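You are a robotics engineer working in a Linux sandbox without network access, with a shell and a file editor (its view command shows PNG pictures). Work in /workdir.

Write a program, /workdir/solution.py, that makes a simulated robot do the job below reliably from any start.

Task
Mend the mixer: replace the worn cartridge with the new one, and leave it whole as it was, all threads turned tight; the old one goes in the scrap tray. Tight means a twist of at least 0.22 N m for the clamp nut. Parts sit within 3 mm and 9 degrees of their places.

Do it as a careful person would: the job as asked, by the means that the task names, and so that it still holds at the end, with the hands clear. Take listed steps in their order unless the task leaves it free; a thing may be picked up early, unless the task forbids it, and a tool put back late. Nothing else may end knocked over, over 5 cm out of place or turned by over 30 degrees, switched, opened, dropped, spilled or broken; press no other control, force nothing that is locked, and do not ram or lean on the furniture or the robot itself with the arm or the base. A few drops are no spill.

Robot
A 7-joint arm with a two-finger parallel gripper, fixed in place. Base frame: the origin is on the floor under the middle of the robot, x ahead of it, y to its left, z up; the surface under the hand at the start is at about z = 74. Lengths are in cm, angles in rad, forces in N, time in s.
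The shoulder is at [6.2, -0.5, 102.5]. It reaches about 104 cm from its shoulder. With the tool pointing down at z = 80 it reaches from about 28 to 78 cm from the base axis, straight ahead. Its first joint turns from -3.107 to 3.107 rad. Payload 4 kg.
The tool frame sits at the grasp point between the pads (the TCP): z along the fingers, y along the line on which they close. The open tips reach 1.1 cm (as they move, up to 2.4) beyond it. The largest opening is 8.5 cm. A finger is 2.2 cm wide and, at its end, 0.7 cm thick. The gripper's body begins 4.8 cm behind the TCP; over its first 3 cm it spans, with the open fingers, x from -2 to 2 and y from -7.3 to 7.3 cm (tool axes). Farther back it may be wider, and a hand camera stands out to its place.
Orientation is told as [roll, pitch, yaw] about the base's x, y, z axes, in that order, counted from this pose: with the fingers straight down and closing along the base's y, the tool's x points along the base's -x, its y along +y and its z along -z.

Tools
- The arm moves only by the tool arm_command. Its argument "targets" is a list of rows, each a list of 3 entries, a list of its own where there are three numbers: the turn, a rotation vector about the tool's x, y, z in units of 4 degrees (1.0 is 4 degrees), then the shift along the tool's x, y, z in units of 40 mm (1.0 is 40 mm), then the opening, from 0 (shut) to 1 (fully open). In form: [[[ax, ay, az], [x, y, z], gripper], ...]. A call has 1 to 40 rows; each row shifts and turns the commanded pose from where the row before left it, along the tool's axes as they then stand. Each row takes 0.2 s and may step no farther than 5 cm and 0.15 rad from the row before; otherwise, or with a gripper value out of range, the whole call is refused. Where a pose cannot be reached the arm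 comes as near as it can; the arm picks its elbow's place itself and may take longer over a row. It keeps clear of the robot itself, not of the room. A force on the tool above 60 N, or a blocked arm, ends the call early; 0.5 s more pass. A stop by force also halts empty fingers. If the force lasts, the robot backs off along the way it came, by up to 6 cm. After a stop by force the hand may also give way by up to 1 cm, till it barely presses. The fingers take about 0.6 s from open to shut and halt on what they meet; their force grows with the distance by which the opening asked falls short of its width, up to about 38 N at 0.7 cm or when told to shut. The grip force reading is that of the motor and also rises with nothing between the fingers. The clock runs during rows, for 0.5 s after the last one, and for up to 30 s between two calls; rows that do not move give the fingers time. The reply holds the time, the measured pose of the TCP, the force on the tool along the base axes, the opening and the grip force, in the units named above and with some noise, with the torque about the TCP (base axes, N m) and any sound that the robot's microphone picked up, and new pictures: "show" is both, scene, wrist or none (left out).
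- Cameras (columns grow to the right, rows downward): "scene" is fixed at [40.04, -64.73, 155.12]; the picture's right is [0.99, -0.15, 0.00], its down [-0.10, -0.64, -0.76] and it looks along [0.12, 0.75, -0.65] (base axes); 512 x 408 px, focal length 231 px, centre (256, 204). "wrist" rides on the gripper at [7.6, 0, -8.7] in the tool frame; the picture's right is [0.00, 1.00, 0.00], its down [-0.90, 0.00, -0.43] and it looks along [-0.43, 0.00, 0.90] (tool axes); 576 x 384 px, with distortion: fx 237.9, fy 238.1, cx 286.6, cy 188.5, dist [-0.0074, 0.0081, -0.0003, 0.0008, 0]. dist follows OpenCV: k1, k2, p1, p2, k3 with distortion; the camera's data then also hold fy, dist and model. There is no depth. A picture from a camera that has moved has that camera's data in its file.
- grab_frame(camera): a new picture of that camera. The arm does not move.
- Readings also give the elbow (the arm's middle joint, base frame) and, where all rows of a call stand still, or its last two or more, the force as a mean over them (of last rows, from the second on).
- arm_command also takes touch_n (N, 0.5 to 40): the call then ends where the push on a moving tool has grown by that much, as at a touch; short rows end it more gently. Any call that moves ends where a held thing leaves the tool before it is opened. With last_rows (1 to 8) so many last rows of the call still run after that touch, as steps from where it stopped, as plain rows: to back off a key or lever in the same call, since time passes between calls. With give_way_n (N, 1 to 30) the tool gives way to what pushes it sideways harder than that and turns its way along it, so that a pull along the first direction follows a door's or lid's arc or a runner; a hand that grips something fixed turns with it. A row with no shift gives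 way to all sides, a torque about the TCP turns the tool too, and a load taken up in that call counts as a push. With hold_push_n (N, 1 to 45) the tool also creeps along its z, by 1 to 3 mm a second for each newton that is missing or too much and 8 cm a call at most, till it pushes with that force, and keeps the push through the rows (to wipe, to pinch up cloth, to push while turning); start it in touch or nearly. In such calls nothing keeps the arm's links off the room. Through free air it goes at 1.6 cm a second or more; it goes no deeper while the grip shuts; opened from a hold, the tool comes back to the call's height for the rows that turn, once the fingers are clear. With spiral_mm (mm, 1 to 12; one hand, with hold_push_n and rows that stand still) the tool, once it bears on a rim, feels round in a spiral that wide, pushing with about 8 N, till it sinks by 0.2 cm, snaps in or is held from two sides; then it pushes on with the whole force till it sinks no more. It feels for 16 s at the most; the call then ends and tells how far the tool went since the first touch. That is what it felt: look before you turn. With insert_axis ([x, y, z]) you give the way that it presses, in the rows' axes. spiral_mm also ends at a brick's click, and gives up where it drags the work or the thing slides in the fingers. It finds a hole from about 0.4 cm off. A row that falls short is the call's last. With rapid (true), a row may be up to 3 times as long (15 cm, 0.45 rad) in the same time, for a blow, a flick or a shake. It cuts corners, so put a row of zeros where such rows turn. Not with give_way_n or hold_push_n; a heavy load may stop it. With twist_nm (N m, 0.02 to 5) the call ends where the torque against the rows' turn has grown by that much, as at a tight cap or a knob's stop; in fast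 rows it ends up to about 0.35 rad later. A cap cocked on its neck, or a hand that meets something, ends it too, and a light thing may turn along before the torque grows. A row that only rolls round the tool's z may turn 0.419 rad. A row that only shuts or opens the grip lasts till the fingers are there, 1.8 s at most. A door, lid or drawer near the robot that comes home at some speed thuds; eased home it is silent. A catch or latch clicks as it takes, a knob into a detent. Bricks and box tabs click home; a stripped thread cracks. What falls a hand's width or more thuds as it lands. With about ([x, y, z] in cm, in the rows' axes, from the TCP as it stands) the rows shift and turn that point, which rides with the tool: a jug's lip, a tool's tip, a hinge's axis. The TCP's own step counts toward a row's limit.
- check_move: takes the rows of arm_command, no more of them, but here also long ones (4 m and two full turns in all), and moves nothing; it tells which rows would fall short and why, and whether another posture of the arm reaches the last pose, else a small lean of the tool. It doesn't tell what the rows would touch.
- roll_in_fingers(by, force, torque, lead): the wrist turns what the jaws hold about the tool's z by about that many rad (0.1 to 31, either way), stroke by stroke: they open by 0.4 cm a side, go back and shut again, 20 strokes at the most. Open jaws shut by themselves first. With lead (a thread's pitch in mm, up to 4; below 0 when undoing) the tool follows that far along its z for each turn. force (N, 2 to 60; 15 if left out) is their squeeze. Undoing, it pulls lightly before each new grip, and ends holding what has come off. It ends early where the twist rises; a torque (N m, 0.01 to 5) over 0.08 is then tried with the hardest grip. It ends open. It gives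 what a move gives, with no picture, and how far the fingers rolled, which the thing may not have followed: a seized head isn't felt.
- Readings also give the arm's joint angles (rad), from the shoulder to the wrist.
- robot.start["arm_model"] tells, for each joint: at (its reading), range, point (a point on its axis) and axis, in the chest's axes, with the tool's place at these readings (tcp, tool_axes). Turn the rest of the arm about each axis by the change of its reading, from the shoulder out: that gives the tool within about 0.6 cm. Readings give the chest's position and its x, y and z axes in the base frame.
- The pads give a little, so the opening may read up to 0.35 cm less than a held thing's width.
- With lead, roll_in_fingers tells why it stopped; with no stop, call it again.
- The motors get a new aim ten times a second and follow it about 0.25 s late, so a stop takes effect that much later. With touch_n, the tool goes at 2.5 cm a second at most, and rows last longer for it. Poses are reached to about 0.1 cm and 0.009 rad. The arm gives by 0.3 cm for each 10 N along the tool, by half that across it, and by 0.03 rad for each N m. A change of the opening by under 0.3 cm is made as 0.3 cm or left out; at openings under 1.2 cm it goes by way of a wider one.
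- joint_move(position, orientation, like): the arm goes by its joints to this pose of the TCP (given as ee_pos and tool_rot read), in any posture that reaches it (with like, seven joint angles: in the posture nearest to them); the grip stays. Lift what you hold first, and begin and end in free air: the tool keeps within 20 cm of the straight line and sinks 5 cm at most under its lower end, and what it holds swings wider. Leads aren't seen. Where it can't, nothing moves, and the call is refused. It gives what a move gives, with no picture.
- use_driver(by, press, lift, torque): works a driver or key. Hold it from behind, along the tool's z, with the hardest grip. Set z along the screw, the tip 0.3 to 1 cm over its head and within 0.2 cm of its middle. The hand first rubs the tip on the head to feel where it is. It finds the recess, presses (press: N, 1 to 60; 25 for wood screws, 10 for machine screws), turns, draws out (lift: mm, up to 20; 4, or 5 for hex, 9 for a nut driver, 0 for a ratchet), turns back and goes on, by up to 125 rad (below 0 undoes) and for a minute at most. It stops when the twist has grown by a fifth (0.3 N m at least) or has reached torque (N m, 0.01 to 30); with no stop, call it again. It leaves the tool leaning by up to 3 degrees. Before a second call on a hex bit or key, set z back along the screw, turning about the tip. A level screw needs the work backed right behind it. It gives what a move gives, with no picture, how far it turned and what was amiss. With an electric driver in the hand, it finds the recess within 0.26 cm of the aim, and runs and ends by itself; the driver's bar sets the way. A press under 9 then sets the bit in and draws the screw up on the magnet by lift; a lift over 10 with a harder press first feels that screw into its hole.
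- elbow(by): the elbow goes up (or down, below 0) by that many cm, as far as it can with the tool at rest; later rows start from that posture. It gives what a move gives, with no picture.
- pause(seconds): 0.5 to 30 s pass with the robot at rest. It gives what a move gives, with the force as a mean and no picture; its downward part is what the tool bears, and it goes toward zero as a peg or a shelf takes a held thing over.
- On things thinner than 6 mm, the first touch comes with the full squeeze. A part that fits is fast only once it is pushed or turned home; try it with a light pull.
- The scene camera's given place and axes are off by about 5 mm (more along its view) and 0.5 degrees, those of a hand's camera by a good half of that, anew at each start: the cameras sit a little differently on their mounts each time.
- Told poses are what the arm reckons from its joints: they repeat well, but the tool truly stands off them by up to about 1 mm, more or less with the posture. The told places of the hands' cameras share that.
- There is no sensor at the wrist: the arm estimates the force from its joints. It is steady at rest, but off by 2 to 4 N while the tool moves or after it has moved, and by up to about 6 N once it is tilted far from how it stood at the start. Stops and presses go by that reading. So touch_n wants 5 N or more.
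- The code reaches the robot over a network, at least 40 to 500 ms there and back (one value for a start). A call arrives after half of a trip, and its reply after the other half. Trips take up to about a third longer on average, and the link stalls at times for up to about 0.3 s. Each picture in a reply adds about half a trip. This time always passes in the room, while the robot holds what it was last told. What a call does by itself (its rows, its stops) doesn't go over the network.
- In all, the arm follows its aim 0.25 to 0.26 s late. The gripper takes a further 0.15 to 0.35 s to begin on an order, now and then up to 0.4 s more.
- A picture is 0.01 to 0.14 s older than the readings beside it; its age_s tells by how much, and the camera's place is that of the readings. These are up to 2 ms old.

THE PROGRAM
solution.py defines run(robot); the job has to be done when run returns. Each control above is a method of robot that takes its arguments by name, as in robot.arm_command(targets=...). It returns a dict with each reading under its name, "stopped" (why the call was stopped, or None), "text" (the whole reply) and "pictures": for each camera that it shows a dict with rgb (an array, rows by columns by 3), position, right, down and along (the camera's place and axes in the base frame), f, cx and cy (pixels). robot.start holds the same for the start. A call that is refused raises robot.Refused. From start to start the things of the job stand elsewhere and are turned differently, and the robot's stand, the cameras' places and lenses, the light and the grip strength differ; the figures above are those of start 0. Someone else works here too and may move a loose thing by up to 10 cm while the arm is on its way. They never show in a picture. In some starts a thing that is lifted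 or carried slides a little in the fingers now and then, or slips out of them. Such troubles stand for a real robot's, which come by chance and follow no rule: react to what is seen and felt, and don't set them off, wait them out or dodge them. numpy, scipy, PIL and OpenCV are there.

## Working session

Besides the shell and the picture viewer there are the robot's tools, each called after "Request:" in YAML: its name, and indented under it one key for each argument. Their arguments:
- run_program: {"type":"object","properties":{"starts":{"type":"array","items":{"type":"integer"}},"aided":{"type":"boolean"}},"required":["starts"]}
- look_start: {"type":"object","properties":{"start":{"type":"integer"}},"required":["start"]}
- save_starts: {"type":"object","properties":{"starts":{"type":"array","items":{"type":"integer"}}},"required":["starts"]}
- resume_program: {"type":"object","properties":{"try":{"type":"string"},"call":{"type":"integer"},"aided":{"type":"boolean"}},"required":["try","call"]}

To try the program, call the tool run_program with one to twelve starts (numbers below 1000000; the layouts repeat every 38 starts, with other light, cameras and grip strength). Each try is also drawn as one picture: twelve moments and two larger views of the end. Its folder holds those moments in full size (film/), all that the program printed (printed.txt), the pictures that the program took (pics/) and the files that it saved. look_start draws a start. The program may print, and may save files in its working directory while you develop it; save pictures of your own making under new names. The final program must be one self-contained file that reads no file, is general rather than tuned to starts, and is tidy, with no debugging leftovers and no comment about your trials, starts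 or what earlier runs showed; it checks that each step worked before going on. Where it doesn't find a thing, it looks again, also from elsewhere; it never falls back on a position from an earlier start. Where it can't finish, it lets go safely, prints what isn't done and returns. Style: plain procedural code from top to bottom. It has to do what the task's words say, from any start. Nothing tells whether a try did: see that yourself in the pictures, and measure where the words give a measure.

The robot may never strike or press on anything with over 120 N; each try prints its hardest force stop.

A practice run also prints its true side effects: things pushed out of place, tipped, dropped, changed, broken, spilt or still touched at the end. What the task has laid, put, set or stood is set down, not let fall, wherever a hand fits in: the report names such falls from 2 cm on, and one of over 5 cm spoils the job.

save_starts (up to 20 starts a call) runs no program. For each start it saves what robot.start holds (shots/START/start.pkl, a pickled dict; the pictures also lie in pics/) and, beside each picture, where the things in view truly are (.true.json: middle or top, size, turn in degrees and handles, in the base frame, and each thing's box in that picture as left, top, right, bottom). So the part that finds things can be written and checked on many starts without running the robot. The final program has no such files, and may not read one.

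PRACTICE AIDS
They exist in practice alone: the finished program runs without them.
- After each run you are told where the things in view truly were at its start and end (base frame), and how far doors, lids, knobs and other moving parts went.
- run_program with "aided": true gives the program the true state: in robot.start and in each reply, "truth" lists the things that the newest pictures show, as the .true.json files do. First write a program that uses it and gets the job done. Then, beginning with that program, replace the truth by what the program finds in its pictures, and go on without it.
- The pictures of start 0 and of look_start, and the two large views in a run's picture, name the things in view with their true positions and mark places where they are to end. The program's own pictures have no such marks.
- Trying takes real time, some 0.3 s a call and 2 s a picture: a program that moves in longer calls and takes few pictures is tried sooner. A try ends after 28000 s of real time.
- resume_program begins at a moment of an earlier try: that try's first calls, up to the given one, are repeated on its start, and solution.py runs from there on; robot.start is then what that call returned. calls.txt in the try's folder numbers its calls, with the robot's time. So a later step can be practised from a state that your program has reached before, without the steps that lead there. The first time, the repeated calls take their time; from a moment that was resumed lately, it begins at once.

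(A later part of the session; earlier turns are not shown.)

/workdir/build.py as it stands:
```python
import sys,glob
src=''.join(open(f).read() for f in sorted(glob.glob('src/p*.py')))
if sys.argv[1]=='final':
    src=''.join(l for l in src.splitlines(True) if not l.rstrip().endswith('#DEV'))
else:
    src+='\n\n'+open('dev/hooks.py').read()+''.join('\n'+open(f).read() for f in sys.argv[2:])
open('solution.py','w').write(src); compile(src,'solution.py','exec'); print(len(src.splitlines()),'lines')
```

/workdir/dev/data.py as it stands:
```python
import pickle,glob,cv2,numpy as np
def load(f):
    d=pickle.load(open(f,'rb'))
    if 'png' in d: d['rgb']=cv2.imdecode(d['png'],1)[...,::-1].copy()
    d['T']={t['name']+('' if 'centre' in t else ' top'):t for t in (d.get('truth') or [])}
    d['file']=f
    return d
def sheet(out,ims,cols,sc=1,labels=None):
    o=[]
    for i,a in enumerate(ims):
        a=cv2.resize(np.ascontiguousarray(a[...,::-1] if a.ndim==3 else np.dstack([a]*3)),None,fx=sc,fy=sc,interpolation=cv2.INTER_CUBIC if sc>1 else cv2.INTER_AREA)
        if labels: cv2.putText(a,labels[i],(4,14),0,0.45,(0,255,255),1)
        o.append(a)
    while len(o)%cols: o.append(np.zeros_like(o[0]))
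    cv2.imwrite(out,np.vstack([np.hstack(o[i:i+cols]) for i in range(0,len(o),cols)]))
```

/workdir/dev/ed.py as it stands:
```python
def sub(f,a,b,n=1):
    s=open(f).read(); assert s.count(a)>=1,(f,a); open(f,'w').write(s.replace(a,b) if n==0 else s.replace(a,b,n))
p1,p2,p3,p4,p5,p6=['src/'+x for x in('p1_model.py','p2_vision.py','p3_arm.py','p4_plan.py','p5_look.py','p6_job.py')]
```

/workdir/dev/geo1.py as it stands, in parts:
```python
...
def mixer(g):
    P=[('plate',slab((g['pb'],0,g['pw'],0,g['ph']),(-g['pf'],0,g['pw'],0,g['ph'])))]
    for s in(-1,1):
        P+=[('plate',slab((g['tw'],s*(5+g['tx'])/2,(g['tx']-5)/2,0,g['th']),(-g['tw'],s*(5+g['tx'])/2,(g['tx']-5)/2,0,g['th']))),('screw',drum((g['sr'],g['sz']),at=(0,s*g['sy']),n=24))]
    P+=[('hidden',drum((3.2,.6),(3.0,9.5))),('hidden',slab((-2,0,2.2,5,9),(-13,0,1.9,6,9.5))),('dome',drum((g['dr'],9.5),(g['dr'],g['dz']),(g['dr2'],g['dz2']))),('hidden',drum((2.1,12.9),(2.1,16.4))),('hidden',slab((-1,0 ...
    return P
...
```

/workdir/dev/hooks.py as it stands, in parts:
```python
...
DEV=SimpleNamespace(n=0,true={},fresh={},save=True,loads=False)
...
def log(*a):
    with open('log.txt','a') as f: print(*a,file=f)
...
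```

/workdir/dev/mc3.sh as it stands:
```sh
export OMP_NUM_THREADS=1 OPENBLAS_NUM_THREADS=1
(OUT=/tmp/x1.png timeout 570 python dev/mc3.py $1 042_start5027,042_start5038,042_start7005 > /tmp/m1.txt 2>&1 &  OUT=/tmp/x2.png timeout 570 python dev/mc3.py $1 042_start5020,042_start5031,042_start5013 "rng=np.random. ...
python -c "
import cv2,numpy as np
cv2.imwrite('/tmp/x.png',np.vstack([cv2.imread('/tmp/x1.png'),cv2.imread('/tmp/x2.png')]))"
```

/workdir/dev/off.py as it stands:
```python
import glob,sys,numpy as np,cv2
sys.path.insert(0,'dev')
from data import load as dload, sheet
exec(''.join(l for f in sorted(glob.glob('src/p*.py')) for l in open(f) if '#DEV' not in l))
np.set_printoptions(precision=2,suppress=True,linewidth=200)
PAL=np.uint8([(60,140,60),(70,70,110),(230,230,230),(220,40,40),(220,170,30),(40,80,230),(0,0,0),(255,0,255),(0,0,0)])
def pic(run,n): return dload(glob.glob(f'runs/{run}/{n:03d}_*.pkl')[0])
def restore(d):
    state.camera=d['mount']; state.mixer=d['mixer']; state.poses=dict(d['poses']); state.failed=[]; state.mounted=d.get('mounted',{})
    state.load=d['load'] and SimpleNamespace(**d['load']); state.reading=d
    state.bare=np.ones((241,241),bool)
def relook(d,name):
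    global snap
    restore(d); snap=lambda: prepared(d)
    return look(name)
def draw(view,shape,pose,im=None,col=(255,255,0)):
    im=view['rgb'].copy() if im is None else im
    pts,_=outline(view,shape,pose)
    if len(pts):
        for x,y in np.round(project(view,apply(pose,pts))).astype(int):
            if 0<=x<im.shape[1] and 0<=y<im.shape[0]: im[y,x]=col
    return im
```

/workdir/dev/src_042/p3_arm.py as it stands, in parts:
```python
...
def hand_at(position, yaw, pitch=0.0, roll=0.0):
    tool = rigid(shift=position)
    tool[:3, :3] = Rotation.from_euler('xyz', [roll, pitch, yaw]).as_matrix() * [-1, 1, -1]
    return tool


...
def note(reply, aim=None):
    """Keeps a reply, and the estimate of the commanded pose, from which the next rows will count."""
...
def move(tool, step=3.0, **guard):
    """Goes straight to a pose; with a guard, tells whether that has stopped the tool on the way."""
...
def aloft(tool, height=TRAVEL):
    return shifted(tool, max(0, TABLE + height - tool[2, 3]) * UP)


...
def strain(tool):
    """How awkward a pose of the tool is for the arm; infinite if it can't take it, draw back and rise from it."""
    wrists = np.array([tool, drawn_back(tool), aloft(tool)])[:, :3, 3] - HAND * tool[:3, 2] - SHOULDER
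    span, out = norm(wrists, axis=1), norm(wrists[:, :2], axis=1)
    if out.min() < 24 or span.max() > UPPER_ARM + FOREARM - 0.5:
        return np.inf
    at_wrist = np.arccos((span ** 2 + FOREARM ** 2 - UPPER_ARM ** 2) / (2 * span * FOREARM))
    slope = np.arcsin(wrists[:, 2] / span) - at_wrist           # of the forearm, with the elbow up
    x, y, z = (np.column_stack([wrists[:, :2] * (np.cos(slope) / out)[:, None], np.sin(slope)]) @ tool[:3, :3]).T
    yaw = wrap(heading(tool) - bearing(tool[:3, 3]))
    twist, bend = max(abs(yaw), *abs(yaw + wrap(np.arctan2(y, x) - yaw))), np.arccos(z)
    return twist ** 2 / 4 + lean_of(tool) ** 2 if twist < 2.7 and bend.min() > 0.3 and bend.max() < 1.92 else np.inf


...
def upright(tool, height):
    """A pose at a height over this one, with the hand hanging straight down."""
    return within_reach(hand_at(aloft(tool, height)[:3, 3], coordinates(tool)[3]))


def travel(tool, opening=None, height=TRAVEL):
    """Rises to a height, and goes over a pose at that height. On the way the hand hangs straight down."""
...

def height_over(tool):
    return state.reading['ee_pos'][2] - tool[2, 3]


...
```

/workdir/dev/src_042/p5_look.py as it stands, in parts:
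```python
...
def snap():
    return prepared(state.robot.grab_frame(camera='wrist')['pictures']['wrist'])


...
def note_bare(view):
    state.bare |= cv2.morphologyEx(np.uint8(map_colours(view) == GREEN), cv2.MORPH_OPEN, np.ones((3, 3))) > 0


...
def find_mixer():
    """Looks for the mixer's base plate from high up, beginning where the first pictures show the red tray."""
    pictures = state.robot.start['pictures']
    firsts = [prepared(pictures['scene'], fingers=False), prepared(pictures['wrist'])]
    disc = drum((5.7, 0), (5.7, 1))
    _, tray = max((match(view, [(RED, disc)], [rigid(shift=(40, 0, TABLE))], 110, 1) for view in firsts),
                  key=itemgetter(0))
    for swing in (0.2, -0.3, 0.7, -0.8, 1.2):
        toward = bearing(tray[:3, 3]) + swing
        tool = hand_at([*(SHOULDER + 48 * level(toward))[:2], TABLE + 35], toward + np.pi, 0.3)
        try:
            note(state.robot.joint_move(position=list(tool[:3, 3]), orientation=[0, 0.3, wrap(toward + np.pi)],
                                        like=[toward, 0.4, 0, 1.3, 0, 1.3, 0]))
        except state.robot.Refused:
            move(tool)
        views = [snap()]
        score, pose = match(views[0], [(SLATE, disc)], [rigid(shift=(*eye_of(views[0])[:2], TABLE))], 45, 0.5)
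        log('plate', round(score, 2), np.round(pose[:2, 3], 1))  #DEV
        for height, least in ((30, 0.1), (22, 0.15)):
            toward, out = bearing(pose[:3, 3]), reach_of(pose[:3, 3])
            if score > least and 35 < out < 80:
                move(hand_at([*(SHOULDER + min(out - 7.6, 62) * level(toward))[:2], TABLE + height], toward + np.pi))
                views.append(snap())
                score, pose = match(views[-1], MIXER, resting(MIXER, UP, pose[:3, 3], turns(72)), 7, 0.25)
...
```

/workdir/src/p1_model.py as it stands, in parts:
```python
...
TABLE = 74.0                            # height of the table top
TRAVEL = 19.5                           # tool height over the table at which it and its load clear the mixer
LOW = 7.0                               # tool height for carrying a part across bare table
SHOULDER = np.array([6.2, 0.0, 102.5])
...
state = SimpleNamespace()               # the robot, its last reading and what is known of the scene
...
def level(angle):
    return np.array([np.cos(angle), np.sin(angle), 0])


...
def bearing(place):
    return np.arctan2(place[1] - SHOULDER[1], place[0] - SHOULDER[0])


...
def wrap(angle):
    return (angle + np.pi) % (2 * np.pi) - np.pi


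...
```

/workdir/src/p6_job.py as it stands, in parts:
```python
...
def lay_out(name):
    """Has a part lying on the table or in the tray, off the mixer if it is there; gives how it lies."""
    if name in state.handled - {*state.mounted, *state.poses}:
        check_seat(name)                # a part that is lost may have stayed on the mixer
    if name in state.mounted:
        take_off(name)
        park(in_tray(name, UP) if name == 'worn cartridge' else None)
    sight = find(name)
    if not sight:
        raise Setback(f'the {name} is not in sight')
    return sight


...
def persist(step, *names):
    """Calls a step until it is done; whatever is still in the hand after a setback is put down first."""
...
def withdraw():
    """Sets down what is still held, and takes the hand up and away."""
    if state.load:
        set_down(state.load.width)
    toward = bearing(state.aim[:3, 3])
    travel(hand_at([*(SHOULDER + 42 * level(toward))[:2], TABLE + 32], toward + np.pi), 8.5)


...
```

```bash
cd /workdir && grep -n -m1 "does not get to its aim" -B26 runs/043_start5013/log.txt | grep -v "picture\|way \[" | cut -c1-230; echo; grep -n -m1 "does not get to its aim" -B12 runs/043_start7003/log.txt | grep -v "picture\|way \[" | cut -c1-230
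```

```text
552-      . pick_up<free_it t 767.2 p [46.45, -19.12, 84.5] [-0.005, -0.787, 0.009] F [1.1, -0.2, -3.0] w 7.12 j [-0.8  0.6  0.   2.4 -2.2  0.7 -0.1]  
554-   hover share 0.77
555-      . lower<grasp t 769.5 p [46.51, -19.01, 81.48] [-0.003, -0.786, 0.017] F [-0.4, -0.5, -3.7] w 7.12 j [-0.8  0.7  0.   2.5 -2.3  0.8 -0. ]  
556-      . lower<grasp t 773.3 p [46.52, -19.07, 77.49] [-0.003, -0.786, 0.017] F [0.5, -1.1, -3.1] w 7.12 j [-0.8  0.8  0.1  2.4 -2.4  0.9  0.1]  
557-      . grasp<pick_up t 775.4 p [46.51, -19.08, 77.51] [-0.003, -0.787, 0.017] F [0.5, -1.1, -2.9] w 4.8 j [-0.8  0.8  0.1  2.4 -2.4  0.9  0.1]  
558-   carrying height clamp nut 7.0
559-      . travel<put_down t 776.4 p [46.54, -19.05, 80.94] [-0.004, -0.786, 0.018] F [0.4, 0.0, -4.6] w 4.8 j [-0.8  0.7  0.   2.5 -2.3  0.8  0. ]  
560-      . travel<put_down t 779.1 p [46.5, -19.01, 80.97] [0.002, -0.002, 0.018] F [0.7, -1.8, -1.2] w 4.8 j [-1.   0.8 -0.9  1.8 -2.3 -0.9 -0.2]  
561-      . travel<put_down t 783.6 p [54.33, 8.11, 80.95] [-0.004, -0.004, 2.62] F [0.3, -2.0, -1.7] w 4.8 j [-0.5  1.1 -1.3  1.6 -2.  -1.3  1.6]  
563-      . put_down<free_it t 785.0 p [54.29, 8.06, 80.95] [0.002, 0.375, 2.621] F [0.0, -0.4, -2.8] w 4.8 j [-0.3  1.  -1.2  2.  -1.6 -1.2  1.1]  
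564-      . lower<put_down t 789.2 p [54.24, 8.15, 77.18] [0.003, 0.374, 2.622] F [0.9, -0.7, -1.3] w 4.8 j [-0.3  1.1 -1.1  2.  -1.5 -1.1  1. ] stopped in row 18: the force on the tool changed by as much as was ask 
565-   put down clamp nut -0.02
566-      . let_go<put_down t 790.8 p [54.24, 8.14, 77.18] [0.003, 0.374, 2.622] F [1.0, -0.8, -1.7] w 7.15 j [-0.3  1.1 -1.1  2.  -1.5 -1.1  1. ]  
567-      . put_down<free_it t 793.0 p [52.97, 8.76, 80.91] [0.003, 0.374, 2.622] F [0.7, -0.5, -3.3] w 7.15 j [-0.3  1.  -1.1  2.  -1.6 -1.2  1. ]  
568-      . travel<look_from t 795.1 p [52.95, 8.71, 93.56] [0.002, 0.374, 2.622] F [0.7, -0.6, -2.1] w 7.15 j [-0.4  0.8 -1.3  1.8 -1.9 -1.3  1.3]  
569-      . travel<look_from t 796.3 p [53.01, 8.82, 93.53] [-0.003, 0.0, 2.62] F [1.3, -0.6, -1.1] w 8.51 j [-0.5  1.  -1.4  1.5 -2.2 -1.5  1.7]  
570-      . travel<look_from t 798.0 p [47.36, 6.45, 93.44] [0.002, 0.003, -2.986] F [0.8, -1.6, -1.0] w 8.51 j [-0.6  1.  -1.6  1.7 -2.1 -1.5  2.2]  
572-      . travel<look_from t 800.7 p [52.18, 7.38, 93.38] [-0.002, 0.004, -1.993] F [0.5, -1.4, -0.2] w 8.51 j [-0.4  1.4 -2.1  1.6 -1.7 -2.   3.1]  ['out of reach, approached as far as the arm can: row 8 (row 8: joint 6, 7 at i
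573-      . travel<look_from t 801.5 p [52.18, 7.38, 93.4] [0.0, 0.001, -1.984] F [0.1, -0.9, -0.3] w 8.51 j [-0.4  1.4 -2.1  1.6 -1.7 -2.   3.1]  ['out of reach, approached as far as the arm can: row 1 (row 1: joint 6, 7 at its e
574-      . travel<look_from t 802.3 p [52.08, 7.52, 93.39] [0.0, 0.001, -1.984] F [0.1, -1.2, -0.8] w 8.51 j [-0.4  1.4 -2.1  1.6 -1.7 -2.   3.1]  ['out of reach, approached as far as the arm can: row 1 (row 1: joint 6, 7 at its 
575-      . travel<look_from t 803.1 p [52.04, 7.58, 93.41] [0.007, -0.002, -1.976] F [-0.3, -2.7, -0.5] w 8.51 j [-0.4  1.4 -2.1  1.6 -1.7 -2.   3.1]  ['out of reach, approached as far as the arm can: row 1 (row 1: joint 6, 7 at 
576-      . travel<look_from t 804.0 p [51.98, 7.53, 93.34] [0.007, -0.002, -1.976] F [1.4, -2.1, -0.1] w 8.51 j [-0.4  1.4 -2.1  1.6 -1.7 -2.   3.1]  ['out of reach, approached as far as the arm can: row 1 (row 1: joint 6, 7 at i
577-      . travel<look_from t 804.8 p [51.9, 7.66, 93.37] [0.012, 0.005, -1.967] F [0.9, -1.8, -0.5] w 8.51 j [-0.4  1.4 -2.1  1.6 -1.7 -2.   3.1]  ['out of reach, approached as far as the arm can: row 1 (row 1: joint 6, 7 at its
578:SETBACK the arm does not get to its aim

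3140-      . travel<look_from t 3829.6 p [19.96, 53.42, 93.59] [0.0, 0.003, -0.319] F [-0.6, -0.2, -0.7] w 8.48 j [-1.6 -0.7 -2.6  1.3 -0.4  1.3  1.8]  
3145-SIGHT trim dome merit 0.07 up [1. 0. 0.] [19.52 46.23] err [-38.08   7.89  -0.06] yaw err 155.3 true tilt 90
3146-      . travel<look_from t 3833.2 p [19.0, 43.75, 93.59] [0.002, 0.007, -1.3] F [-1.5, 1.3, -0.9] w 8.48 j [-1.3 -0.6 -2.2  1.6 -0.5  1.2  1.1]  ["out of reach, approached as far as the arm can: row 8 (row 8: the arm would me
3147-      . travel<look_from t 3834.2 p [19.01, 43.77, 93.56] [0.002, 0.005, -1.299] F [-1.4, 1.4, -1.1] w 8.48 j [-1.3 -0.6 -2.2  1.6 -0.5  1.2  1.1]  ["out of reach, approached as far as the arm can: row 1 (row 1: the arm would
3148-      . travel<look_from t 3835.2 p [19.0, 43.77, 93.57] [0.002, 0.005, -1.299] F [-1.4, 1.4, -1.0] w 8.48 j [-1.3 -0.6 -2.2  1.6 -0.5  1.2  1.1]  ["out of reach, approached as far as the arm can: row 1 (row 1: the arm would 
3149-      . travel<look_from t 3836.2 p [19.01, 43.77, 93.57] [0.002, 0.005, -1.299] F [-1.3, 1.4, -1.0] w 8.48 j [-1.3 -0.6 -2.2  1.6 -0.5  1.2  1.1]  ["out of reach, approached as far as the arm can: row 1 (row 1: the arm would
3150-      . travel<look_from t 3837.1 p [19.01, 43.77, 93.57] [0.002, 0.005, -1.299] F [-1.4, 1.3, -1.0] w 8.48 j [-1.3 -0.6 -2.2  1.6 -0.5  1.2  1.1]  ["out of reach, approached as far as the arm can: row 1 (row 1: the arm would
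3151-      . travel<look_from t 3838.1 p [19.01, 43.77, 93.57] [0.002, 0.005, -1.299] F [-1.4, 1.4, -1.0] w 8.48 j [-1.3 -0.6 -2.2  1.6 -0.5  1.2  1.1]  ["out of reach, approached as far as the arm can: row 1 (row 1: the arm would
3152:SETBACK the arm does not get to its aim
```

```bash
cd /workdir && python - <<'E'
import glob,re,numpy as np
for f in sorted(glob.glob('runs/03[3-9]*/log.txt')+glob.glob('runs/04*/log.txt')):
    J=np.array([np.array(m.split(),float) for m in re.findall(r' j \[([^\]]*)\]',open(f).read())])[1:]
    if len(J) and (abs(J[:,2]).max()>0.8 or J[:,5].min()<0.3 or abs(J[:,4]).max()>1.4): print(f,len(J),'j3',abs(J[:,2]).max(),(abs(J[:,2])>1).sum(),'j5',abs(J[:,4]).max(),'j6',J[:,5].min(),J[:,5].max(),'j7',abs(J[:,6]).max(), 'j2',J[:,1].min())
E
grep -n "new cartridge" runs/043_start5038/log.txt | grep -v "^.*\. " | sed -n 1,22p | cut -c1-170; grep -n "STREWN new" -B8 -A3 runs/043_start5038/log.txt | cut -c1-170
```

```text
runs/033_start26/log.txt 401 j3 1.3 9 j5 0.8 j6 -0.0 1.9 j7 2.9 j2 -0.2
runs/033_start5004/log.txt 245 j3 0.8 0 j5 2.0 j6 0.6 1.7 j7 2.9 j2 -0.0
runs/033_start5008/log.txt 298 j3 1.1 2 j5 0.8 j6 0.6 1.9 j7 2.9 j2 -0.2
runs/038_start5042/log.txt 679 j3 0.7 0 j5 0.6 j6 0.2 1.7 j7 2.9 j2 0.2
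runs/039_start5038/log.txt 617 j3 2.6 195 j5 1.2 j6 0.3 1.9 j7 2.8 j2 -1.2
runs/040_start6007/log.txt 212 j3 0.9 0 j5 0.7 j6 0.7 1.5 j7 3.0 j2 -0.0
runs/042_start5013/log.txt 250 j3 0.6 0 j5 0.5 j6 0.2 1.6 j7 2.9 j2 0.2
runs/042_start5031/log.txt 306 j3 1.3 4 j5 0.8 j6 0.6 1.9 j7 2.9 j2 -0.3
runs/042_start7005/log.txt 299 j3 0.8 0 j5 1.6 j6 0.3 1.9 j7 3.0 j2 -0.0
runs/042_start7008/log.txt 262 j3 0.9 0 j5 1.6 j6 0.6 1.5 j7 2.8 j2 -0.0
runs/043_start5013/log.txt 503 j3 2.1 276 j5 2.4 j6 -2.1 2.0 j7 3.1 j2 0.2
runs/043_start5038/log.txt 990 j3 2.0 129 j5 2.1 j6 -0.2 2.0 j7 2.8 j2 -0.2
runs/043_start6003/log.txt 447 j3 1.2 5 j5 0.7 j6 0.3 1.8 j7 2.8 j2 -0.3
runs/043_start7001/log.txt 589 j3 1.9 168 j5 2.1 j6 0.0 2.0 j7 2.9 j2 -0.0
runs/043_start7003/log.txt 1228 j3 2.7 424 j5 2.1 j6 0.3 1.9 j7 3.1 j2 -1.6
runs/043_start7010/log.txt 723 j3 2.0 65 j5 1.6 j6 -0.5 2.0 j7 2.9 j2 -0.4
2206:SETBACK the new cartridge is not in sight
2210:   felt top new cartridge 0 -0.55
2240:SETBACK the new cartridge is not in sight
2244:   felt top new cartridge 0 -0.61
2274:SETBACK the new cartridge is not in sight
2278:   felt top new cartridge 0 -0.56
2308:SETBACK the new cartridge is not in sight
2312:   felt top new cartridge 0 -0.66
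2342:SETBACK the new cartridge is not in sight
2346:   felt top new cartridge 0 -0.51
2376:SETBACK the new cartridge is not in sight
2380:   felt top new cartridge 0 -0.59
2410:SETBACK the new cartridge is not in sight
2414:   felt top new cartridge 0 -0.6
2444:SETBACK the new cartridge is not in sight
2448:   felt top new cartridge 0 -0.48
2478:SETBACK the new cartridge is not in sight
2482:   felt top new cartridge 0 -0.63
2512:SETBACK the new cartridge is not in sight
2167-      . travel<strew t 2773.2 p [61.47, 12.25, 93.54] [0.0, 0.0, -2.941] F [0.0, 0.2, -5.0] w 1.01 j [ 0.2  0.7 -0.   1.2  0.   1.2 -0. ]  ['stops so far: 1']
2168-      . travel<strew t 2775.7 p [69.46, 25.33, 93.57] [0.0, 0.002, 2.868] F [-0.3, 0.4, -3.2] w 1.01 j [ 0.4  1.1  0.1  0.4 -0.1  1.6 -0.6]  ['stops so far: 1']
2169-      . travel<strew t 2777.8 p [73.6, 27.03, 93.53] [0.003, 0.771, 2.869] F [-1.9, 0.7, -3.5] w 1.01 j [ 0.9  0.8  0.5  1.3  0.4  0.6 -1.1]  ['stops so far: 1']
2170-      . lower<strew t 2781.1 p [73.57, 27.0, 87.0] [0.003, 0.78, 2.869] F [-2.7, 1.0, -1.3] w 1.01 j [ 0.9  0.9  0.6  1.4  0.4  0.4 -1.2]  ['stops so far: 1']
2171-      . lower<strew t 2785.1 p [73.63, 27.0, 83.01] [0.002, 0.78, 2.869] F [-1.3, 1.0, -2.4] w 1.01 j [ 0.9  1.   0.6  1.4  0.3  0.4 -1.3]  ['stops so far: 1']
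2172-      . let_go<strew t 2786.5 p [73.64, 26.97, 83.01] [0.002, 0.771, 2.869] F [-1.1, 0.6, -3.1] w 3.35 j [ 0.9  1.   0.6  1.4  0.3  0.4 -1.3]  ['stops so far: 1']
2173-      . strew<run t 2790.1 p [73.64, 26.98, 83.01] [0.002, 0.771, 2.869] F [-1.1, 0.5, -3.1] w 3.35 j [ 0.9  1.   0.6  1.4  0.3  0.4 -1.3]  ['stops so far: 1']
2174-      . strew<run t 2792.5 p [70.97, 27.74, 85.83] [0.002, 0.771, 2.869] F [-0.4, 0.4, -4.3] w 3.35 j [ 1.   0.9  0.6  1.5  0.3  0.4 -1.3]  ['stops so far: 1']
2175:STREWN new cartridge [4.06 7.29 0.  ]
2176-      . travel<look_from t 2793.9 p [70.93, 27.76, 93.47] [0.002, 0.769, 2.869] F [-1.9, 1.5, -3.9] w 3.35 j [ 1.   0.8  0.6  1.4  0.3  0.5 -1.2]  ['stops so far: 1'
2177-      . travel<look_from t 2795.9 p [68.64, 26.8, 93.51] [-0.004, 0.007, 2.867] F [1.1, 1.6, -1.8] w 8.5 j [ 0.4  1.   0.1  0.5 -0.1  1.6 -0.6]  ['stops so far: 1']
2178-      . travel<look_from t 2797.5 p [69.52, 23.58, 93.46] [0.0, 0.004, -2.786] F [-0.8, 0.7, -1.8] w 8.5 j [ 0.4  1.   0.   0.5 -0.   1.6  0. ]  ['stops so far: 1']
```

View /workdir/runs/043_start5038/film.png

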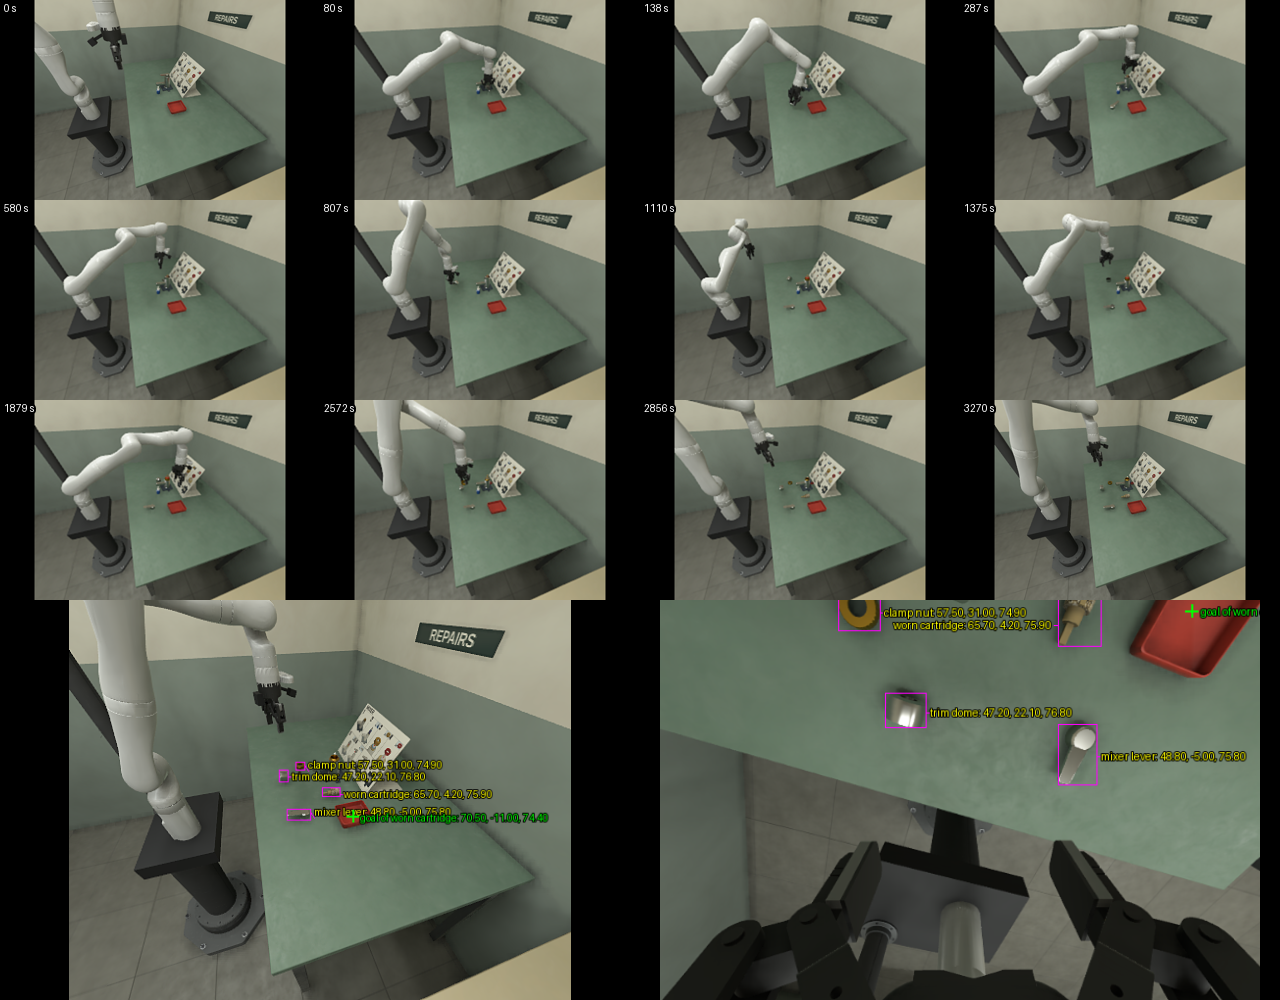

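```bash
cd /workdir && python - <<'E'
exec(open('dev/ed.py').read())
sub(p3,'''    x, y, z = (np.column_stack([wrists''','''    if np.any(np.arctan2(tool[2, 2], wrists[:, :2] @ tool[:2, 2] / out) > slope + 0.1):
        return np.inf                                           # the wrist would flip over
    x, y, z = (np.column_stack([wrists''')
sub(p3,'''def height_over(tool):''','''def perch(toward):
    """Takes the empty hand to a lookout high over the table, and the arm into its plain posture, elbow up."""
    tool = hand_at([*(SHOULDER + 48 * level(toward))[:2], TABLE + HIGH], toward + np.pi, 0.3)
    try:
        note(state.robot.joint_move(position=list(tool[:3, 3]), orientation=[0, 0.3, wrap(toward + np.pi)],
                                    like=[toward, 0.4, 0, 1.3, 0, 1.3, 0]))
    except state.robot.Refused:
        move(tool)


def unwind():
    """Brings the arm back into its plain posture, if its elbow has swung far out or its wrist has flipped over."""
    joints = state.reading['joint angles']
    if abs(joints[2]) > 1.3 or joints[5] < 0:
        log('UNWIND', joints)  #DEV
        move(aloft(state.aim), step=2)
        move(upright(state.aim, HIGH))
        perch(bearing(state.aim[:3, 3]))


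def height_over(tool):''')
sub(p1,'''LOW = 7.0 ''','''HIGH = 35.0                             # tool height for an overview
LOW = 7.0 ''')
sub(p5,'''        toward = bearing(tray[:3, 3]) + swing
        tool = hand_at([*(SHOULDER + 48 * level(toward))[:2], TABLE + 35], toward + np.pi, 0.3)
        try:
            note(state.robot.joint_move(position=list(tool[:3, 3]), orientation=[0, 0.3, wrap(toward + np.pi)],
                                        like=[toward, 0.4, 0, 1.3, 0, 1.3, 0]))
        except state.robot.Refused:
            move(tool)
''','''        perch(bearing(tray[:3, 3]) + swing)
''')
sub(p6,'''    if name in state.handled - {''','''    unwind()
    if name in state.handled - {''')
E
cat > dev/x_reset.py <<'E'
def run(robot):
    state.robot, state.camera, state.opening, state.load, state.poses, state.sag = robot, np.eye(4), 8.5, None, {}, 0.0
    note(robot.start); print(state.reading['joint angles'])
    print(persist(lambda: unwind() or True), state.reading['joint angles'])
E
python build.py dev dev/x_reset.py; grep " 804.8 s\| 793.0 s" runs/043_start5013/calls.txt; grep " 3838.1 s" runs/043_start7003/calls.txt; bash dev/mc3.sh 5
```

```text
1325 lines
330 793.0 s arm_command
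340 804.8 s arm_command
1631 3838.1 s arm_command
[(('clamp nut', 'L'), 1), (('clamp nut', 'X'), 1), (('clamp nut', 'ok'), 13), (('lever', 'L'), 2), (('lever', 'ok'), 13), (('limit ring', 'X'), 3), (('limit ring', 'ok'), 12), (('new cartridge', 'ok'), 15), (('trim dome', 'X'), 1), (('trim dome', 'ok'), 14), (('worn cartridge', 'L'), 3), (('worn cartridge', 'ok'), 12)]
[(('clamp nut', 'L'), 2), (('clamp nut', 'X'), 1), (('clamp nut', 'ok'), 12), (('lever', 'L'), 2), (('lever', 'ok'), 13), (('limit ring', 'X'), 1), (('limit ring', 'ok'), 14), (('new cartridge', 'ok'), 15), (('trim dome', 'L'), 1), (('trim dome', 'ok'), 14), (('worn cartridge', 'L'), 1), (('worn cartridge', 'ok'), 14)]
19
```

Request:
resume_program:
  try: "043_start5013"
  call: 330
  aided: true

```text
start 5013: the program ran to its end; ended at 809 s after 3 calls; force stops 0; side effects: none; picture: runs/044_start5013/film.png
truly, at the start (base frame, cm): new cartridge middle [78.4, -9.8, 77.9], turned -162.0 degrees; mixer lever middle [69.7, -1.0, 88.6], turned -90.0 degrees; trim dome middle [72.5, -1.0, 85.2], turned -90.0 degrees; scrap tray top [64.7, -23.5, 74.4], turned 154.0 degrees
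truly, at the end (base frame, cm): new cartridge middle [78.4, -9.8, 77.9], turned -162.0 degrees; limit ring middle [84.0, -5.1, 74.5], turned -19.0 degrees; mixer lever middle [77.6, -4.0, 75.8], turned -70.0 degrees; clamp nut middle [54.5, 7.9, 74.9], turned -94.0 degrees; trim dome middle [60.5, 20.0, 75.7], turned -37.0 degrees; worn cartridge middle [72.6, -1.0, 84.9], turned -90.0 degrees; scrap tray top [64.7, -23.5, 74.4], turned 154.0 degrees
[-0.325, 0.988, -1.141, 1.981, -1.639, -1.164, 1.047]
True [-0.019, 0.206, -0.25, 1.536, 0.066, 1.11, -0.054]
```

```bash
cd /workdir && python build.py dev
```

```text
1320 lines
```

Request:
run_program:
  starts: [5027,7005,7008,5031,26,5004,5007,37,5042,5028,7000,7004]
  aided: true

```text
start 5027: the program ran to its end; ended at 743 s after 270 calls; force stops 0; side effects: none; picture: runs/045_start5027/film.png
truly, at the start (base frame, cm): new cartridge middle [46.0, 1.2, 77.9], turned -50.0 degrees; mixer lever middle [59.7, 14.0, 88.6], turned -90.0 degrees; trim dome middle [62.5, 14.0, 85.2], turned -90.0 degrees; scrap tray top [69.4, 2.8, 74.4], turned 111.0 degrees
truly, at the end (base frame, cm): mixer lever middle [59.8, 14.1, 88.6], turned -90.0 degrees; trim dome middle [62.5, 14.0, 85.2], turned -91.0 degrees; worn cartridge middle [69.5, 2.9, 78.3], turned -90.0 degrees; scrap tray top [69.4, 2.8, 74.4], turned 111.0 degrees; scrap tray middle [69.4, 2.8, 75.5], turned 111.0 degrees
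The mixer is mended.

start 7005: the program ran to its end; ended at 805 s after 289 calls; force stops 0; side effects: none; picture: runs/045_start7005/film.png
truly, at the start (base frame, cm): new cartridge middle [53.4, -7.4, 77.9], turned -58.0 degrees; mixer lever middle [59.7, -1.0, 88.6], turned -90.0 degrees; trim dome middle [62.5, -1.0, 85.2], turned -90.0 degrees; scrap tray top [64.9, -20.3, 74.4], turned 128.0 degrees
truly, at the end (base frame, cm): mixer lever middle [59.8, -1.0, 88.6], turned -90.0 degrees; trim dome middle [62.5, -1.0, 85.2], turned -91.0 degrees; worn cartridge middle [65.0, -20.4, 78.3], turned -90.0 degrees; scrap tray top [64.9, -20.3, 74.4], turned 128.0 degrees; scrap tray middle [64.9, -20.3, 75.5], turned 128.0 degrees
Setback: the fingers have missed the new cartridge.
Setback: the fingers have missed the new cartridge.
The mixer is mended.

start 7008: the program ran to its end; ended at 813 s after 267 calls; force stops 0; side effects: none; picture: runs/045_start7008/film.png
truly, at the start (base frame, cm): new cartridge middle [53.5, 13.3, 77.9], turned 97.0 degrees; mixer lever middle [64.7, 19.0, 88.6], turned -90.0 degrees; trim dome middle [67.5, 19.0, 85.2], turned -90.0 degrees; scrap tray top [65.5, -11.0, 74.4], turned -90.0 degrees
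truly, at the end (base frame, cm): mixer lever middle [64.8, 19.1, 88.6], turned -90.0 degrees; trim dome middle [67.5, 19.0, 85.2], turned -90.0 degrees; worn cartridge middle [65.4, -10.8, 78.3], turned -90.0 degrees; scrap tray top [65.5, -11.0, 74.4], turned -90.0 degrees; scrap tray middle [65.5, -11.0, 75.5], turned -90.0 degrees
The mixer is mended.

start 5031: the program ran to its end; ended at 797 s after 265 calls; force stops 0; side effects: none; picture: runs/045_start5031/film.png
truly, at the start (base frame, cm): new cartridge middle [70.8, -18.7, 77.9], turned 84.0 degrees; mixer lever middle [64.7, 4.0, 88.6], turned -90.0 degrees; trim dome middle [67.5, 4.0, 85.2], turned -90.0 degrees; scrap tray top [55.8, -11.1, 74.4], turned 37.0 degrees
truly, at the end (base frame, cm): mixer lever middle [64.8, 4.0, 88.6], turned -90.0 degrees; trim dome middle [67.5, 4.0, 85.2], turned -90.0 degrees; worn cartridge middle [56.0, -11.1, 78.3], turned -120.0 degrees; scrap tray top [55.8, -11.1, 74.4], turned 37.0 degrees; scrap tray middle [55.8, -11.1, 75.5], turned 37.0 degrees
The mixer is mended.

start 26: the program ran to its end; ended at 891 s after 305 calls; force stops 0; side effects: none; picture: runs/045_start26/film.png
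truly, at the start (base frame, cm): new cartridge middle [63.1, 4.8, 77.9], turned -141.0 degrees; mixer lever middle [69.7, 9.0, 88.6], turned -90.0 degrees; trim dome middle [72.5, 9.0, 85.2], turned -90.0 degrees; scrap tray top [73.4, -15.8, 74.4], turned 143.0 degrees
truly, at the end (base frame, cm): mixer lever middle [69.8, 9.0, 88.6], turned -90.0 degrees; trim dome middle [72.5, 9.0, 85.2], turned -90.0 degrees; worn cartridge middle [73.7, -15.8, 78.3], turned -61.0 degrees; scrap tray top [73.4, -15.8, 74.4], turned 143.0 degrees
Setback: the worn cartridge has not come off.
The mixer is mended.

start 5004: the program ran to its end; ended at 929 s after 344 calls; force stops 0; side effects: none; picture: runs/045_start5004/film.png
truly, at the start (base frame, cm): new cartridge middle [63.1, 4.9, 77.9], turned -141.0 degrees; mixer lever middle [69.7, 9.0, 88.6], turned -90.0 degrees; trim dome middle [72.5, 9.0, 85.2], turned -90.0 degrees; scrap tray top [73.4, -15.8, 74.4], turned 143.0 degrees
truly, at the end (base frame, cm): mixer lever middle [69.8, 9.1, 88.6], turned -91.0 degrees; trim dome middle [72.5, 9.0, 85.2], turned -90.0 degrees; worn cartridge middle [73.6, -15.8, 78.3], turned -90.0 degrees; scrap tray top [73.4, -15.9, 74.4], turned 144.0 degrees
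Setback: the clamp nut has slipped.
Setback: the trim dome is no longer where it was.
The mixer is mended.

start 5007: the program ran to its end; ended at 825 s after 268 calls; force stops 0; side effects: none; picture: runs/045_start5007/film.png
truly, at the start (base frame, cm): new cartridge middle [51.1, -9.3, 77.9], turned 87.0 degrees; mixer lever middle [64.7, -1.0, 88.6], turned -90.0 degrees; trim dome middle [67.5, -1.0, 85.2], turned -90.0 degrees; scrap tray top [56.1, -20.1, 74.4], turned 106.0 degrees
truly, at the end (base frame, cm): mixer lever middle [64.8, -1.0, 88.6], turned -90.0 degrees; trim dome middle [67.5, -1.0, 85.2], turned -89.0 degrees; worn cartridge middle [56.3, -20.1, 78.3], turned -120.0 degrees; scrap tray top [56.1, -20.1, 74.4], turned 106.0 degrees; scrap tray middle [56.1, -20.1, 75.5], turned 106.0 degrees
The mixer is mended.

start 37: the program ran to its end; ended at 832 s after 266 calls; force stops 0; side effects: none; picture: runs/045_start37/film.png
truly, at the start (base frame, cm): new cartridge middle [72.2, -10.1, 77.9], turned 9.0 degrees; mixer lever middle [64.7, 4.0, 88.6], turned -90.0 degrees; trim dome middle [67.5, 4.0, 85.2], turned -90.0 degrees; scrap tray top [65.5, -26.0, 74.4], turned -90.0 degrees
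truly, at the end (base frame, cm): mixer lever middle [64.8, 4.0, 88.6], turned -90.0 degrees; trim dome middle [67.5, 4.0, 85.2], turned -90.0 degrees; worn cartridge middle [65.5, -26.0, 78.3], turned -120.0 degrees; scrap tray top [65.5, -26.0, 74.4], turned -90.0 degrees
The mixer is mended.

start 5042: the program ran to its end; ended at 941 s after 324 calls; force stops 0; side effects: none; picture: runs/045_start5042/film.png
truly, at the start (base frame, cm): new cartridge middle [63.1, 4.9, 77.9], turned -141.0 degrees; mixer lever middle [69.7, 9.0, 88.6], turned -90.0 degrees; trim dome middle [72.5, 9.0, 85.2], turned -90.0 degrees; scrap tray top [73.4, -15.8, 74.4], turned 143.0 degrees
truly, at the end (base frame, cm): mixer lever middle [69.8, 9.0, 88.6], turned -91.0 degrees; trim dome middle [72.5, 9.0, 85.2], turned -91.0 degrees; worn cartridge middle [73.4, -15.8, 78.3], turned -90.0 degrees; scrap tray top [73.4, -15.8, 74.4], turned 143.0 degrees
Setback: the new cartridge has slipped.
Setback: the fingers have missed the limit ring.
The mixer is mended.

start 5028: the program ran to its end; ended at 791 s after 283 calls; force stops 0; side effects: none; picture: runs/045_start5028/film.png
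truly, at the start (base frame, cm): new cartridge middle [63.3, -12.3, 77.9], turned 132.0 degrees; mixer lever middle [69.7, -1.0, 88.6], turned -90.0 degrees; trim dome middle [72.5, -1.0, 85.2], turned -90.0 degrees; scrap tray top [70.5, -31.0, 74.4], turned -90.0 degrees
truly, at the end (base frame, cm): mixer lever middle [69.8, -0.9, 88.6], turned -90.0 degrees; trim dome middle [72.5, -1.0, 85.2], turned -89.0 degrees; worn cartridge middle [71.3, -31.1, 78.3], turned -90.0 degrees; scrap tray top [70.5, -31.0, 74.4], turned -90.0 degrees
Setback: the worn cartridge has not come off.
The mixer is mended.

start 7000: the program ran to its end; ended at 823 s after 285 calls; force stops 0; side effects: none; picture: runs/045_start7000/film.png
truly, at the start (base frame, cm): new cartridge middle [75.5, 2.5, 77.9], turned 91.0 degrees; mixer lever middle [69.7, 19.0, 88.6], turned -90.0 degrees; trim dome middle [72.5, 19.0, 85.2], turned -90.0 degrees; scrap tray top [61.3, 8.5, 74.4], turned -162.0 degrees; scrap tray middle [61.3, 8.5, 75.5], turned -162.0 degrees
truly, at the end (base frame, cm): mixer lever middle [69.8, 19.0, 88.6], turned -90.0 degrees; trim dome middle [72.5, 19.0, 85.2], turned -89.0 degrees; worn cartridge middle [61.6, 8.7, 78.3], turned -30.0 degrees; scrap tray top [61.3, 8.5, 74.4], turned -162.0 degrees; scrap tray middle [61.3, 8.5, 75.5], turned -162.0 degrees
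Setback: the worn cartridge has not come off.
The mixer is mended.

start 7004: the program ran to its end; ended at 843 s after 316 calls; force stops 0; side effects: none; picture: runs/045_start7004/film.png
truly, at the start (base frame, cm): new cartridge middle [63.3, -12.3, 77.9], turned 132.0 degrees; mixer lever middle [69.7, -1.0, 88.6], turned -90.0 degrees; trim dome middle [72.5, -1.0, 85.2], turned -90.0 degrees; scrap tray top [70.5, -31.0, 74.4], turned -90.0 degrees
truly, at the end (base frame, cm): mixer lever middle [69.8, -1.0, 88.6], turned -90.0 degrees; trim dome middle [72.5, -1.0, 85.2], turned -86.0 degrees; worn cartridge middle [70.6, -31.1, 78.3], turned -120.0 degrees; scrap tray top [70.5, -31.0, 74.4], turned -90.0 degrees
Setback: the worn cartridge has slipped.
The mixer is mended.
```

```bash
cd /workdir && grep -n "missed" -B14 runs/045_start7005/log.txt | grep -v "picture\|way \[" | cut -c1-190; grep -n "missed" -A16 runs/045_start7005/log.txt | tail -16| grep -v "picture\|way \[" | cut -c1-190; python - <<'E'
exec(open('dev/off.py').read())
d=pic('042_start5027',76)
s=f'''def run(robot):
    state.robot, state.opening, state.load, state.sag = robot, 0, None, 0.0
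    state.camera=np.array({d['mount'].tolist()}); state.mixer=np.array({d['mixer'].tolist()})
    state.poses={{k:np.array(v) for k,v in { {k:v.tolist() for k,v in d['poses'].items()} }.items()}}
    state.mounted={{}}; state.handled, state.stuck, state.failed = set(), set(), []
    note(robot.start); state.bare=np.zeros((241,241),bool)
    for sw,out in ((0,50),(-.4,55),(.4,55),(0,62)):
        t=bearing(state.mixer[:3,3])+sw; travel(hand_at([*(SHOULDER+out*level(t))[:2],TABLE+28],t+np.pi,0.1),8.5); note_bare(snap())
    print(persist(scrap,'worn cartridge')); withdraw()
'''
open('dev/x_reset.py','w').write(s)
E
python build.py dev dev/x_reset.py
```

```text
197-      . travel<look_from t 409.5 p [53.33, -7.42, 93.4] [0.0, 0.0, 1.485] F [-0.3, -1.6, 1.3] w 8.53 j [ 0.1  0.5  0.4  1.6 -0.2  1.1 -1.3]  
201-SIGHT new cartridge merit 0.74 up [0. 0. 1.] [53.29 -7.44] err [-0.11  0.11 -0.02] yaw err 58.3 true tilt 0
202-PLAN new cartridge [53.29 -7.44 81.85  3.15  0.    0.  ] -> [62.53 -0.96 88.85  1.57  0.   -0.  ]
203-      . travel<pick_up t 413.6 p [53.33, -7.44, 93.45] [0.003, -0.002, -3.138] F [0.2, -0.1, 1.7] w 3.36 j [-0.2  0.5 -0.   1.6  0.   1.1  0.1]  
204-      . pick_up<install t 416.2 p [53.34, -7.41, 88.73] [0.003, -0.004, 3.141] F [-0.3, -2.7, 1.3] w 3.36 j [-0.2  0.6 -0.   1.6  0.   1.   0.1]  
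206-   hover share 0.7
207-      . lower<grasp t 418.3 p [53.35, -7.4, 85.84] [-0.005, 0.002, 3.142] F [1.1, -2.7, 0.0] w 3.36 j [-0.2  0.6 -0.   1.7  0.   0.9  0.1]  
208-      . lower<grasp t 422.1 p [53.32, -7.41, 81.86] [-0.005, 0.002, 3.142] F [-2.0, -1.7, 3.4] w 3.36 j [-0.2  0.7 -0.   1.7  0.   0.8  0.1]  
209-      . grasp<pick_up t 423.6 p [53.34, -7.41, 81.87] [0.004, -0.002, 3.142] F [-0.7, -0.5, 2.1] w 1.36 j [-0.2  0.7 -0.   1.7  0.   0.8  0.1]  
210-      . let_go<grasp t 425.2 p [53.34, -7.41, 81.87] [0.004, -0.002, 3.142] F [-0.9, -0.5, 2.0] w 3.4 j [-0.2  0.7 -0.   1.7  0.   0.8  0.1]  
211:SETBACK the fingers have missed the new cartridge
--
215-      . travel<look_from t 431.9 p [53.34, -7.39, 93.5] [-0.003, -0.002, 1.486] F [-0.7, -1.4, 1.2] w 8.53 j [ 0.1  0.5  0.3  1.6 -0.2  1.1 -1.3]  
219-SIGHT new cartridge merit 0.74 up [0. 0. 1.] [53.25 -7.41] err [-0.15  0.04 -0.03] yaw err 58.5 true tilt 0
220-PLAN new cartridge [53.25 -7.41 81.85  4.72  0.    0.  ] -> [62.53 -0.96 88.85  3.15  0.    0.  ]
221-      . travel<pick_up t 438.4 p [53.27, -7.36, 93.49] [0.0, -0.002, -1.566] F [1.1, -1.4, 3.6] w 3.44 j [-0.5  0.6 -0.5  1.6  0.3  1.1  1.5]  
222-      . pick_up<install t 441.1 p [53.29, -7.34, 88.83] [-0.002, -0.002, -1.566] F [-0.9, -0.4, 1.3] w 3.44 j [-0.4  0.6 -0.5  1.6  0.3  1.   1.5]  
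224-   hover share 0.76
225-      . lower<grasp t 443.2 p [53.24, -7.37, 85.85] [0.0, -0.001, -1.557] F [-1.1, -1.6, 2.6] w 3.44 j [-0.4  0.7 -0.4  1.7  0.3  0.9  1.5]  
226-      . lower<grasp t 447.0 p [53.24, -7.31, 81.87] [0.0, -0.001, -1.557] F [0.1, -1.9, 2.1] w 3.44 j [-0.4  0.7 -0.4  1.7  0.4  0.8  1.4]  
227-      . grasp<pick_up t 448.6 p [53.33, -7.37, 81.9] [0.0, -0.001, -1.557] F [0.0, -1.5, 2.4] w 1.36 j [-0.4  0.7 -0.4  1.7  0.4  0.8  1.4]  
228-      . let_go<grasp t 450.1 p [53.33, -7.37, 81.9] [0.002, -0.001, -1.557] F [0.0, -1.5, 2.4] w 3.4 j [-0.4  0.7 -0.4  1.7  0.4  0.8  1.4]  
229:SETBACK the fingers have missed the new cartridge
230-      . travel<look_from t 451.9 p [53.28, -7.36, 93.54] [0.002, -0.001, -1.557] F [0.1, -0.5, 0.4] w 3.4 j [-0.5  0.6 -0.5  1.6  0.3  1.1  1.5]  
231-      . travel<look_from t 455.2 p [45.69, -6.14, 93.5] [-0.004, 0.004, 2.984] F [0.1, -1.1, 1.1] w 8.53 j [-0.2  0.3 -0.1  1.8  0.   1.  -0. ]  
233-      . travel<look_from t 458.3 p [53.32, -7.27, 93.54] [0.002, -0.003, 1.487] F [-0.9, -1.1, 1.4] w 8.53 j [ 0.   0.5  0.3  1.6 -0.2  1.1 -1.4]  
237-SIGHT new cartridge merit 0.82 up [0. 0. 1.] [53.34 -7.41] err [ 0.07 -0.03 -0.03] yaw err 0.2 true tilt 0
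238-PLAN new cartridge [53.34 -7.41 81.85  3.69  0.    0.  ] -> [62.53 -0.96 88.85  3.15  0.    0.  ]
239-      . travel<pick_up t 463.3 p [53.36, -7.44, 93.48] [-0.001, -0.004, -2.592] F [-1.1, -1.8, -0.2] w 3.44 j [-0.3  0.5 -0.3  1.6  0.2  1.1  0.6]  
240-      . pick_up<install t 465.9 p [53.29, -7.48, 88.85] [-0.001, -0.006, -2.593] F [0.8, -1.3, 3.1] w 3.44 j [-0.3  0.6 -0.3  1.6  0.2  1.   0.6]  
242-   hover share 0.84
243-      . lower<grasp t 468.0 p [53.36, -7.47, 85.9] [0.002, 0.007, -2.593] F [1.7, -2.7, 0.8] w 3.44 j [-0.3  0.6 -0.2  1.7  0.2  0.9  0.6]  
244-      . lower<grasp t 472.1 p [53.36, -7.44, 81.83] [0.003, -0.002, -2.594] F [-0.8, -1.4, 2.7] w 3.44 j [-0.3  0.7 -0.2  1.7  0.2  0.8  0.5]  
245-      . grasp<pick_up t 473.9 p [53.36, -7.44, 81.85] [0.003, -0.002, -2.594] F [-0.9, -1.4, 2.7] w 0.99 j [-0.3  0.7 -0.2  1.7  0.2  0.8  0.5]  
1330 lines
```

Request:
resume_program:
  try: "042_start5027"
  call: 140
  aided: true

```text
start 5027: the program ran to its end; ended at 742 s after 171 calls; force stops 0; side effects: mx worn was dropped, not set down; picture: runs/046_start5027/film.png
truly, at the start (base frame, cm): new cartridge middle [46.0, 1.2, 77.9], turned -50.0 degrees; mixer lever middle [59.7, 14.0, 88.6], turned -90.0 degrees; trim dome middle [62.5, 14.0, 85.2], turned -90.0 degrees; scrap tray top [69.4, 2.8, 74.4], turned 111.0 degrees
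truly, at the end (base frame, cm): new cartridge middle [46.0, 1.2, 77.9], turned -50.0 degrees; limit ring middle [44.4, 23.1, 74.5], turned -90.0 degrees; mixer lever middle [44.9, -15.8, 75.8], turned -90.0 degrees; clamp nut middle [62.5, 32.1, 74.9], turned 83.0 degrees; trim dome middle [50.6, 35.2, 75.7], turned -90.0 degrees; worn cartridge middle [64.9, 3.3, 75.9], turned 96.0 degrees; scrap tray top [70.9, -1.8, 74.4], turned 113.0 degrees; scrap tray middle [70.9, -1.8, 75.5], turned 113.0 degrees
Setback: the hand cannot get at the worn cartridge.
False
```

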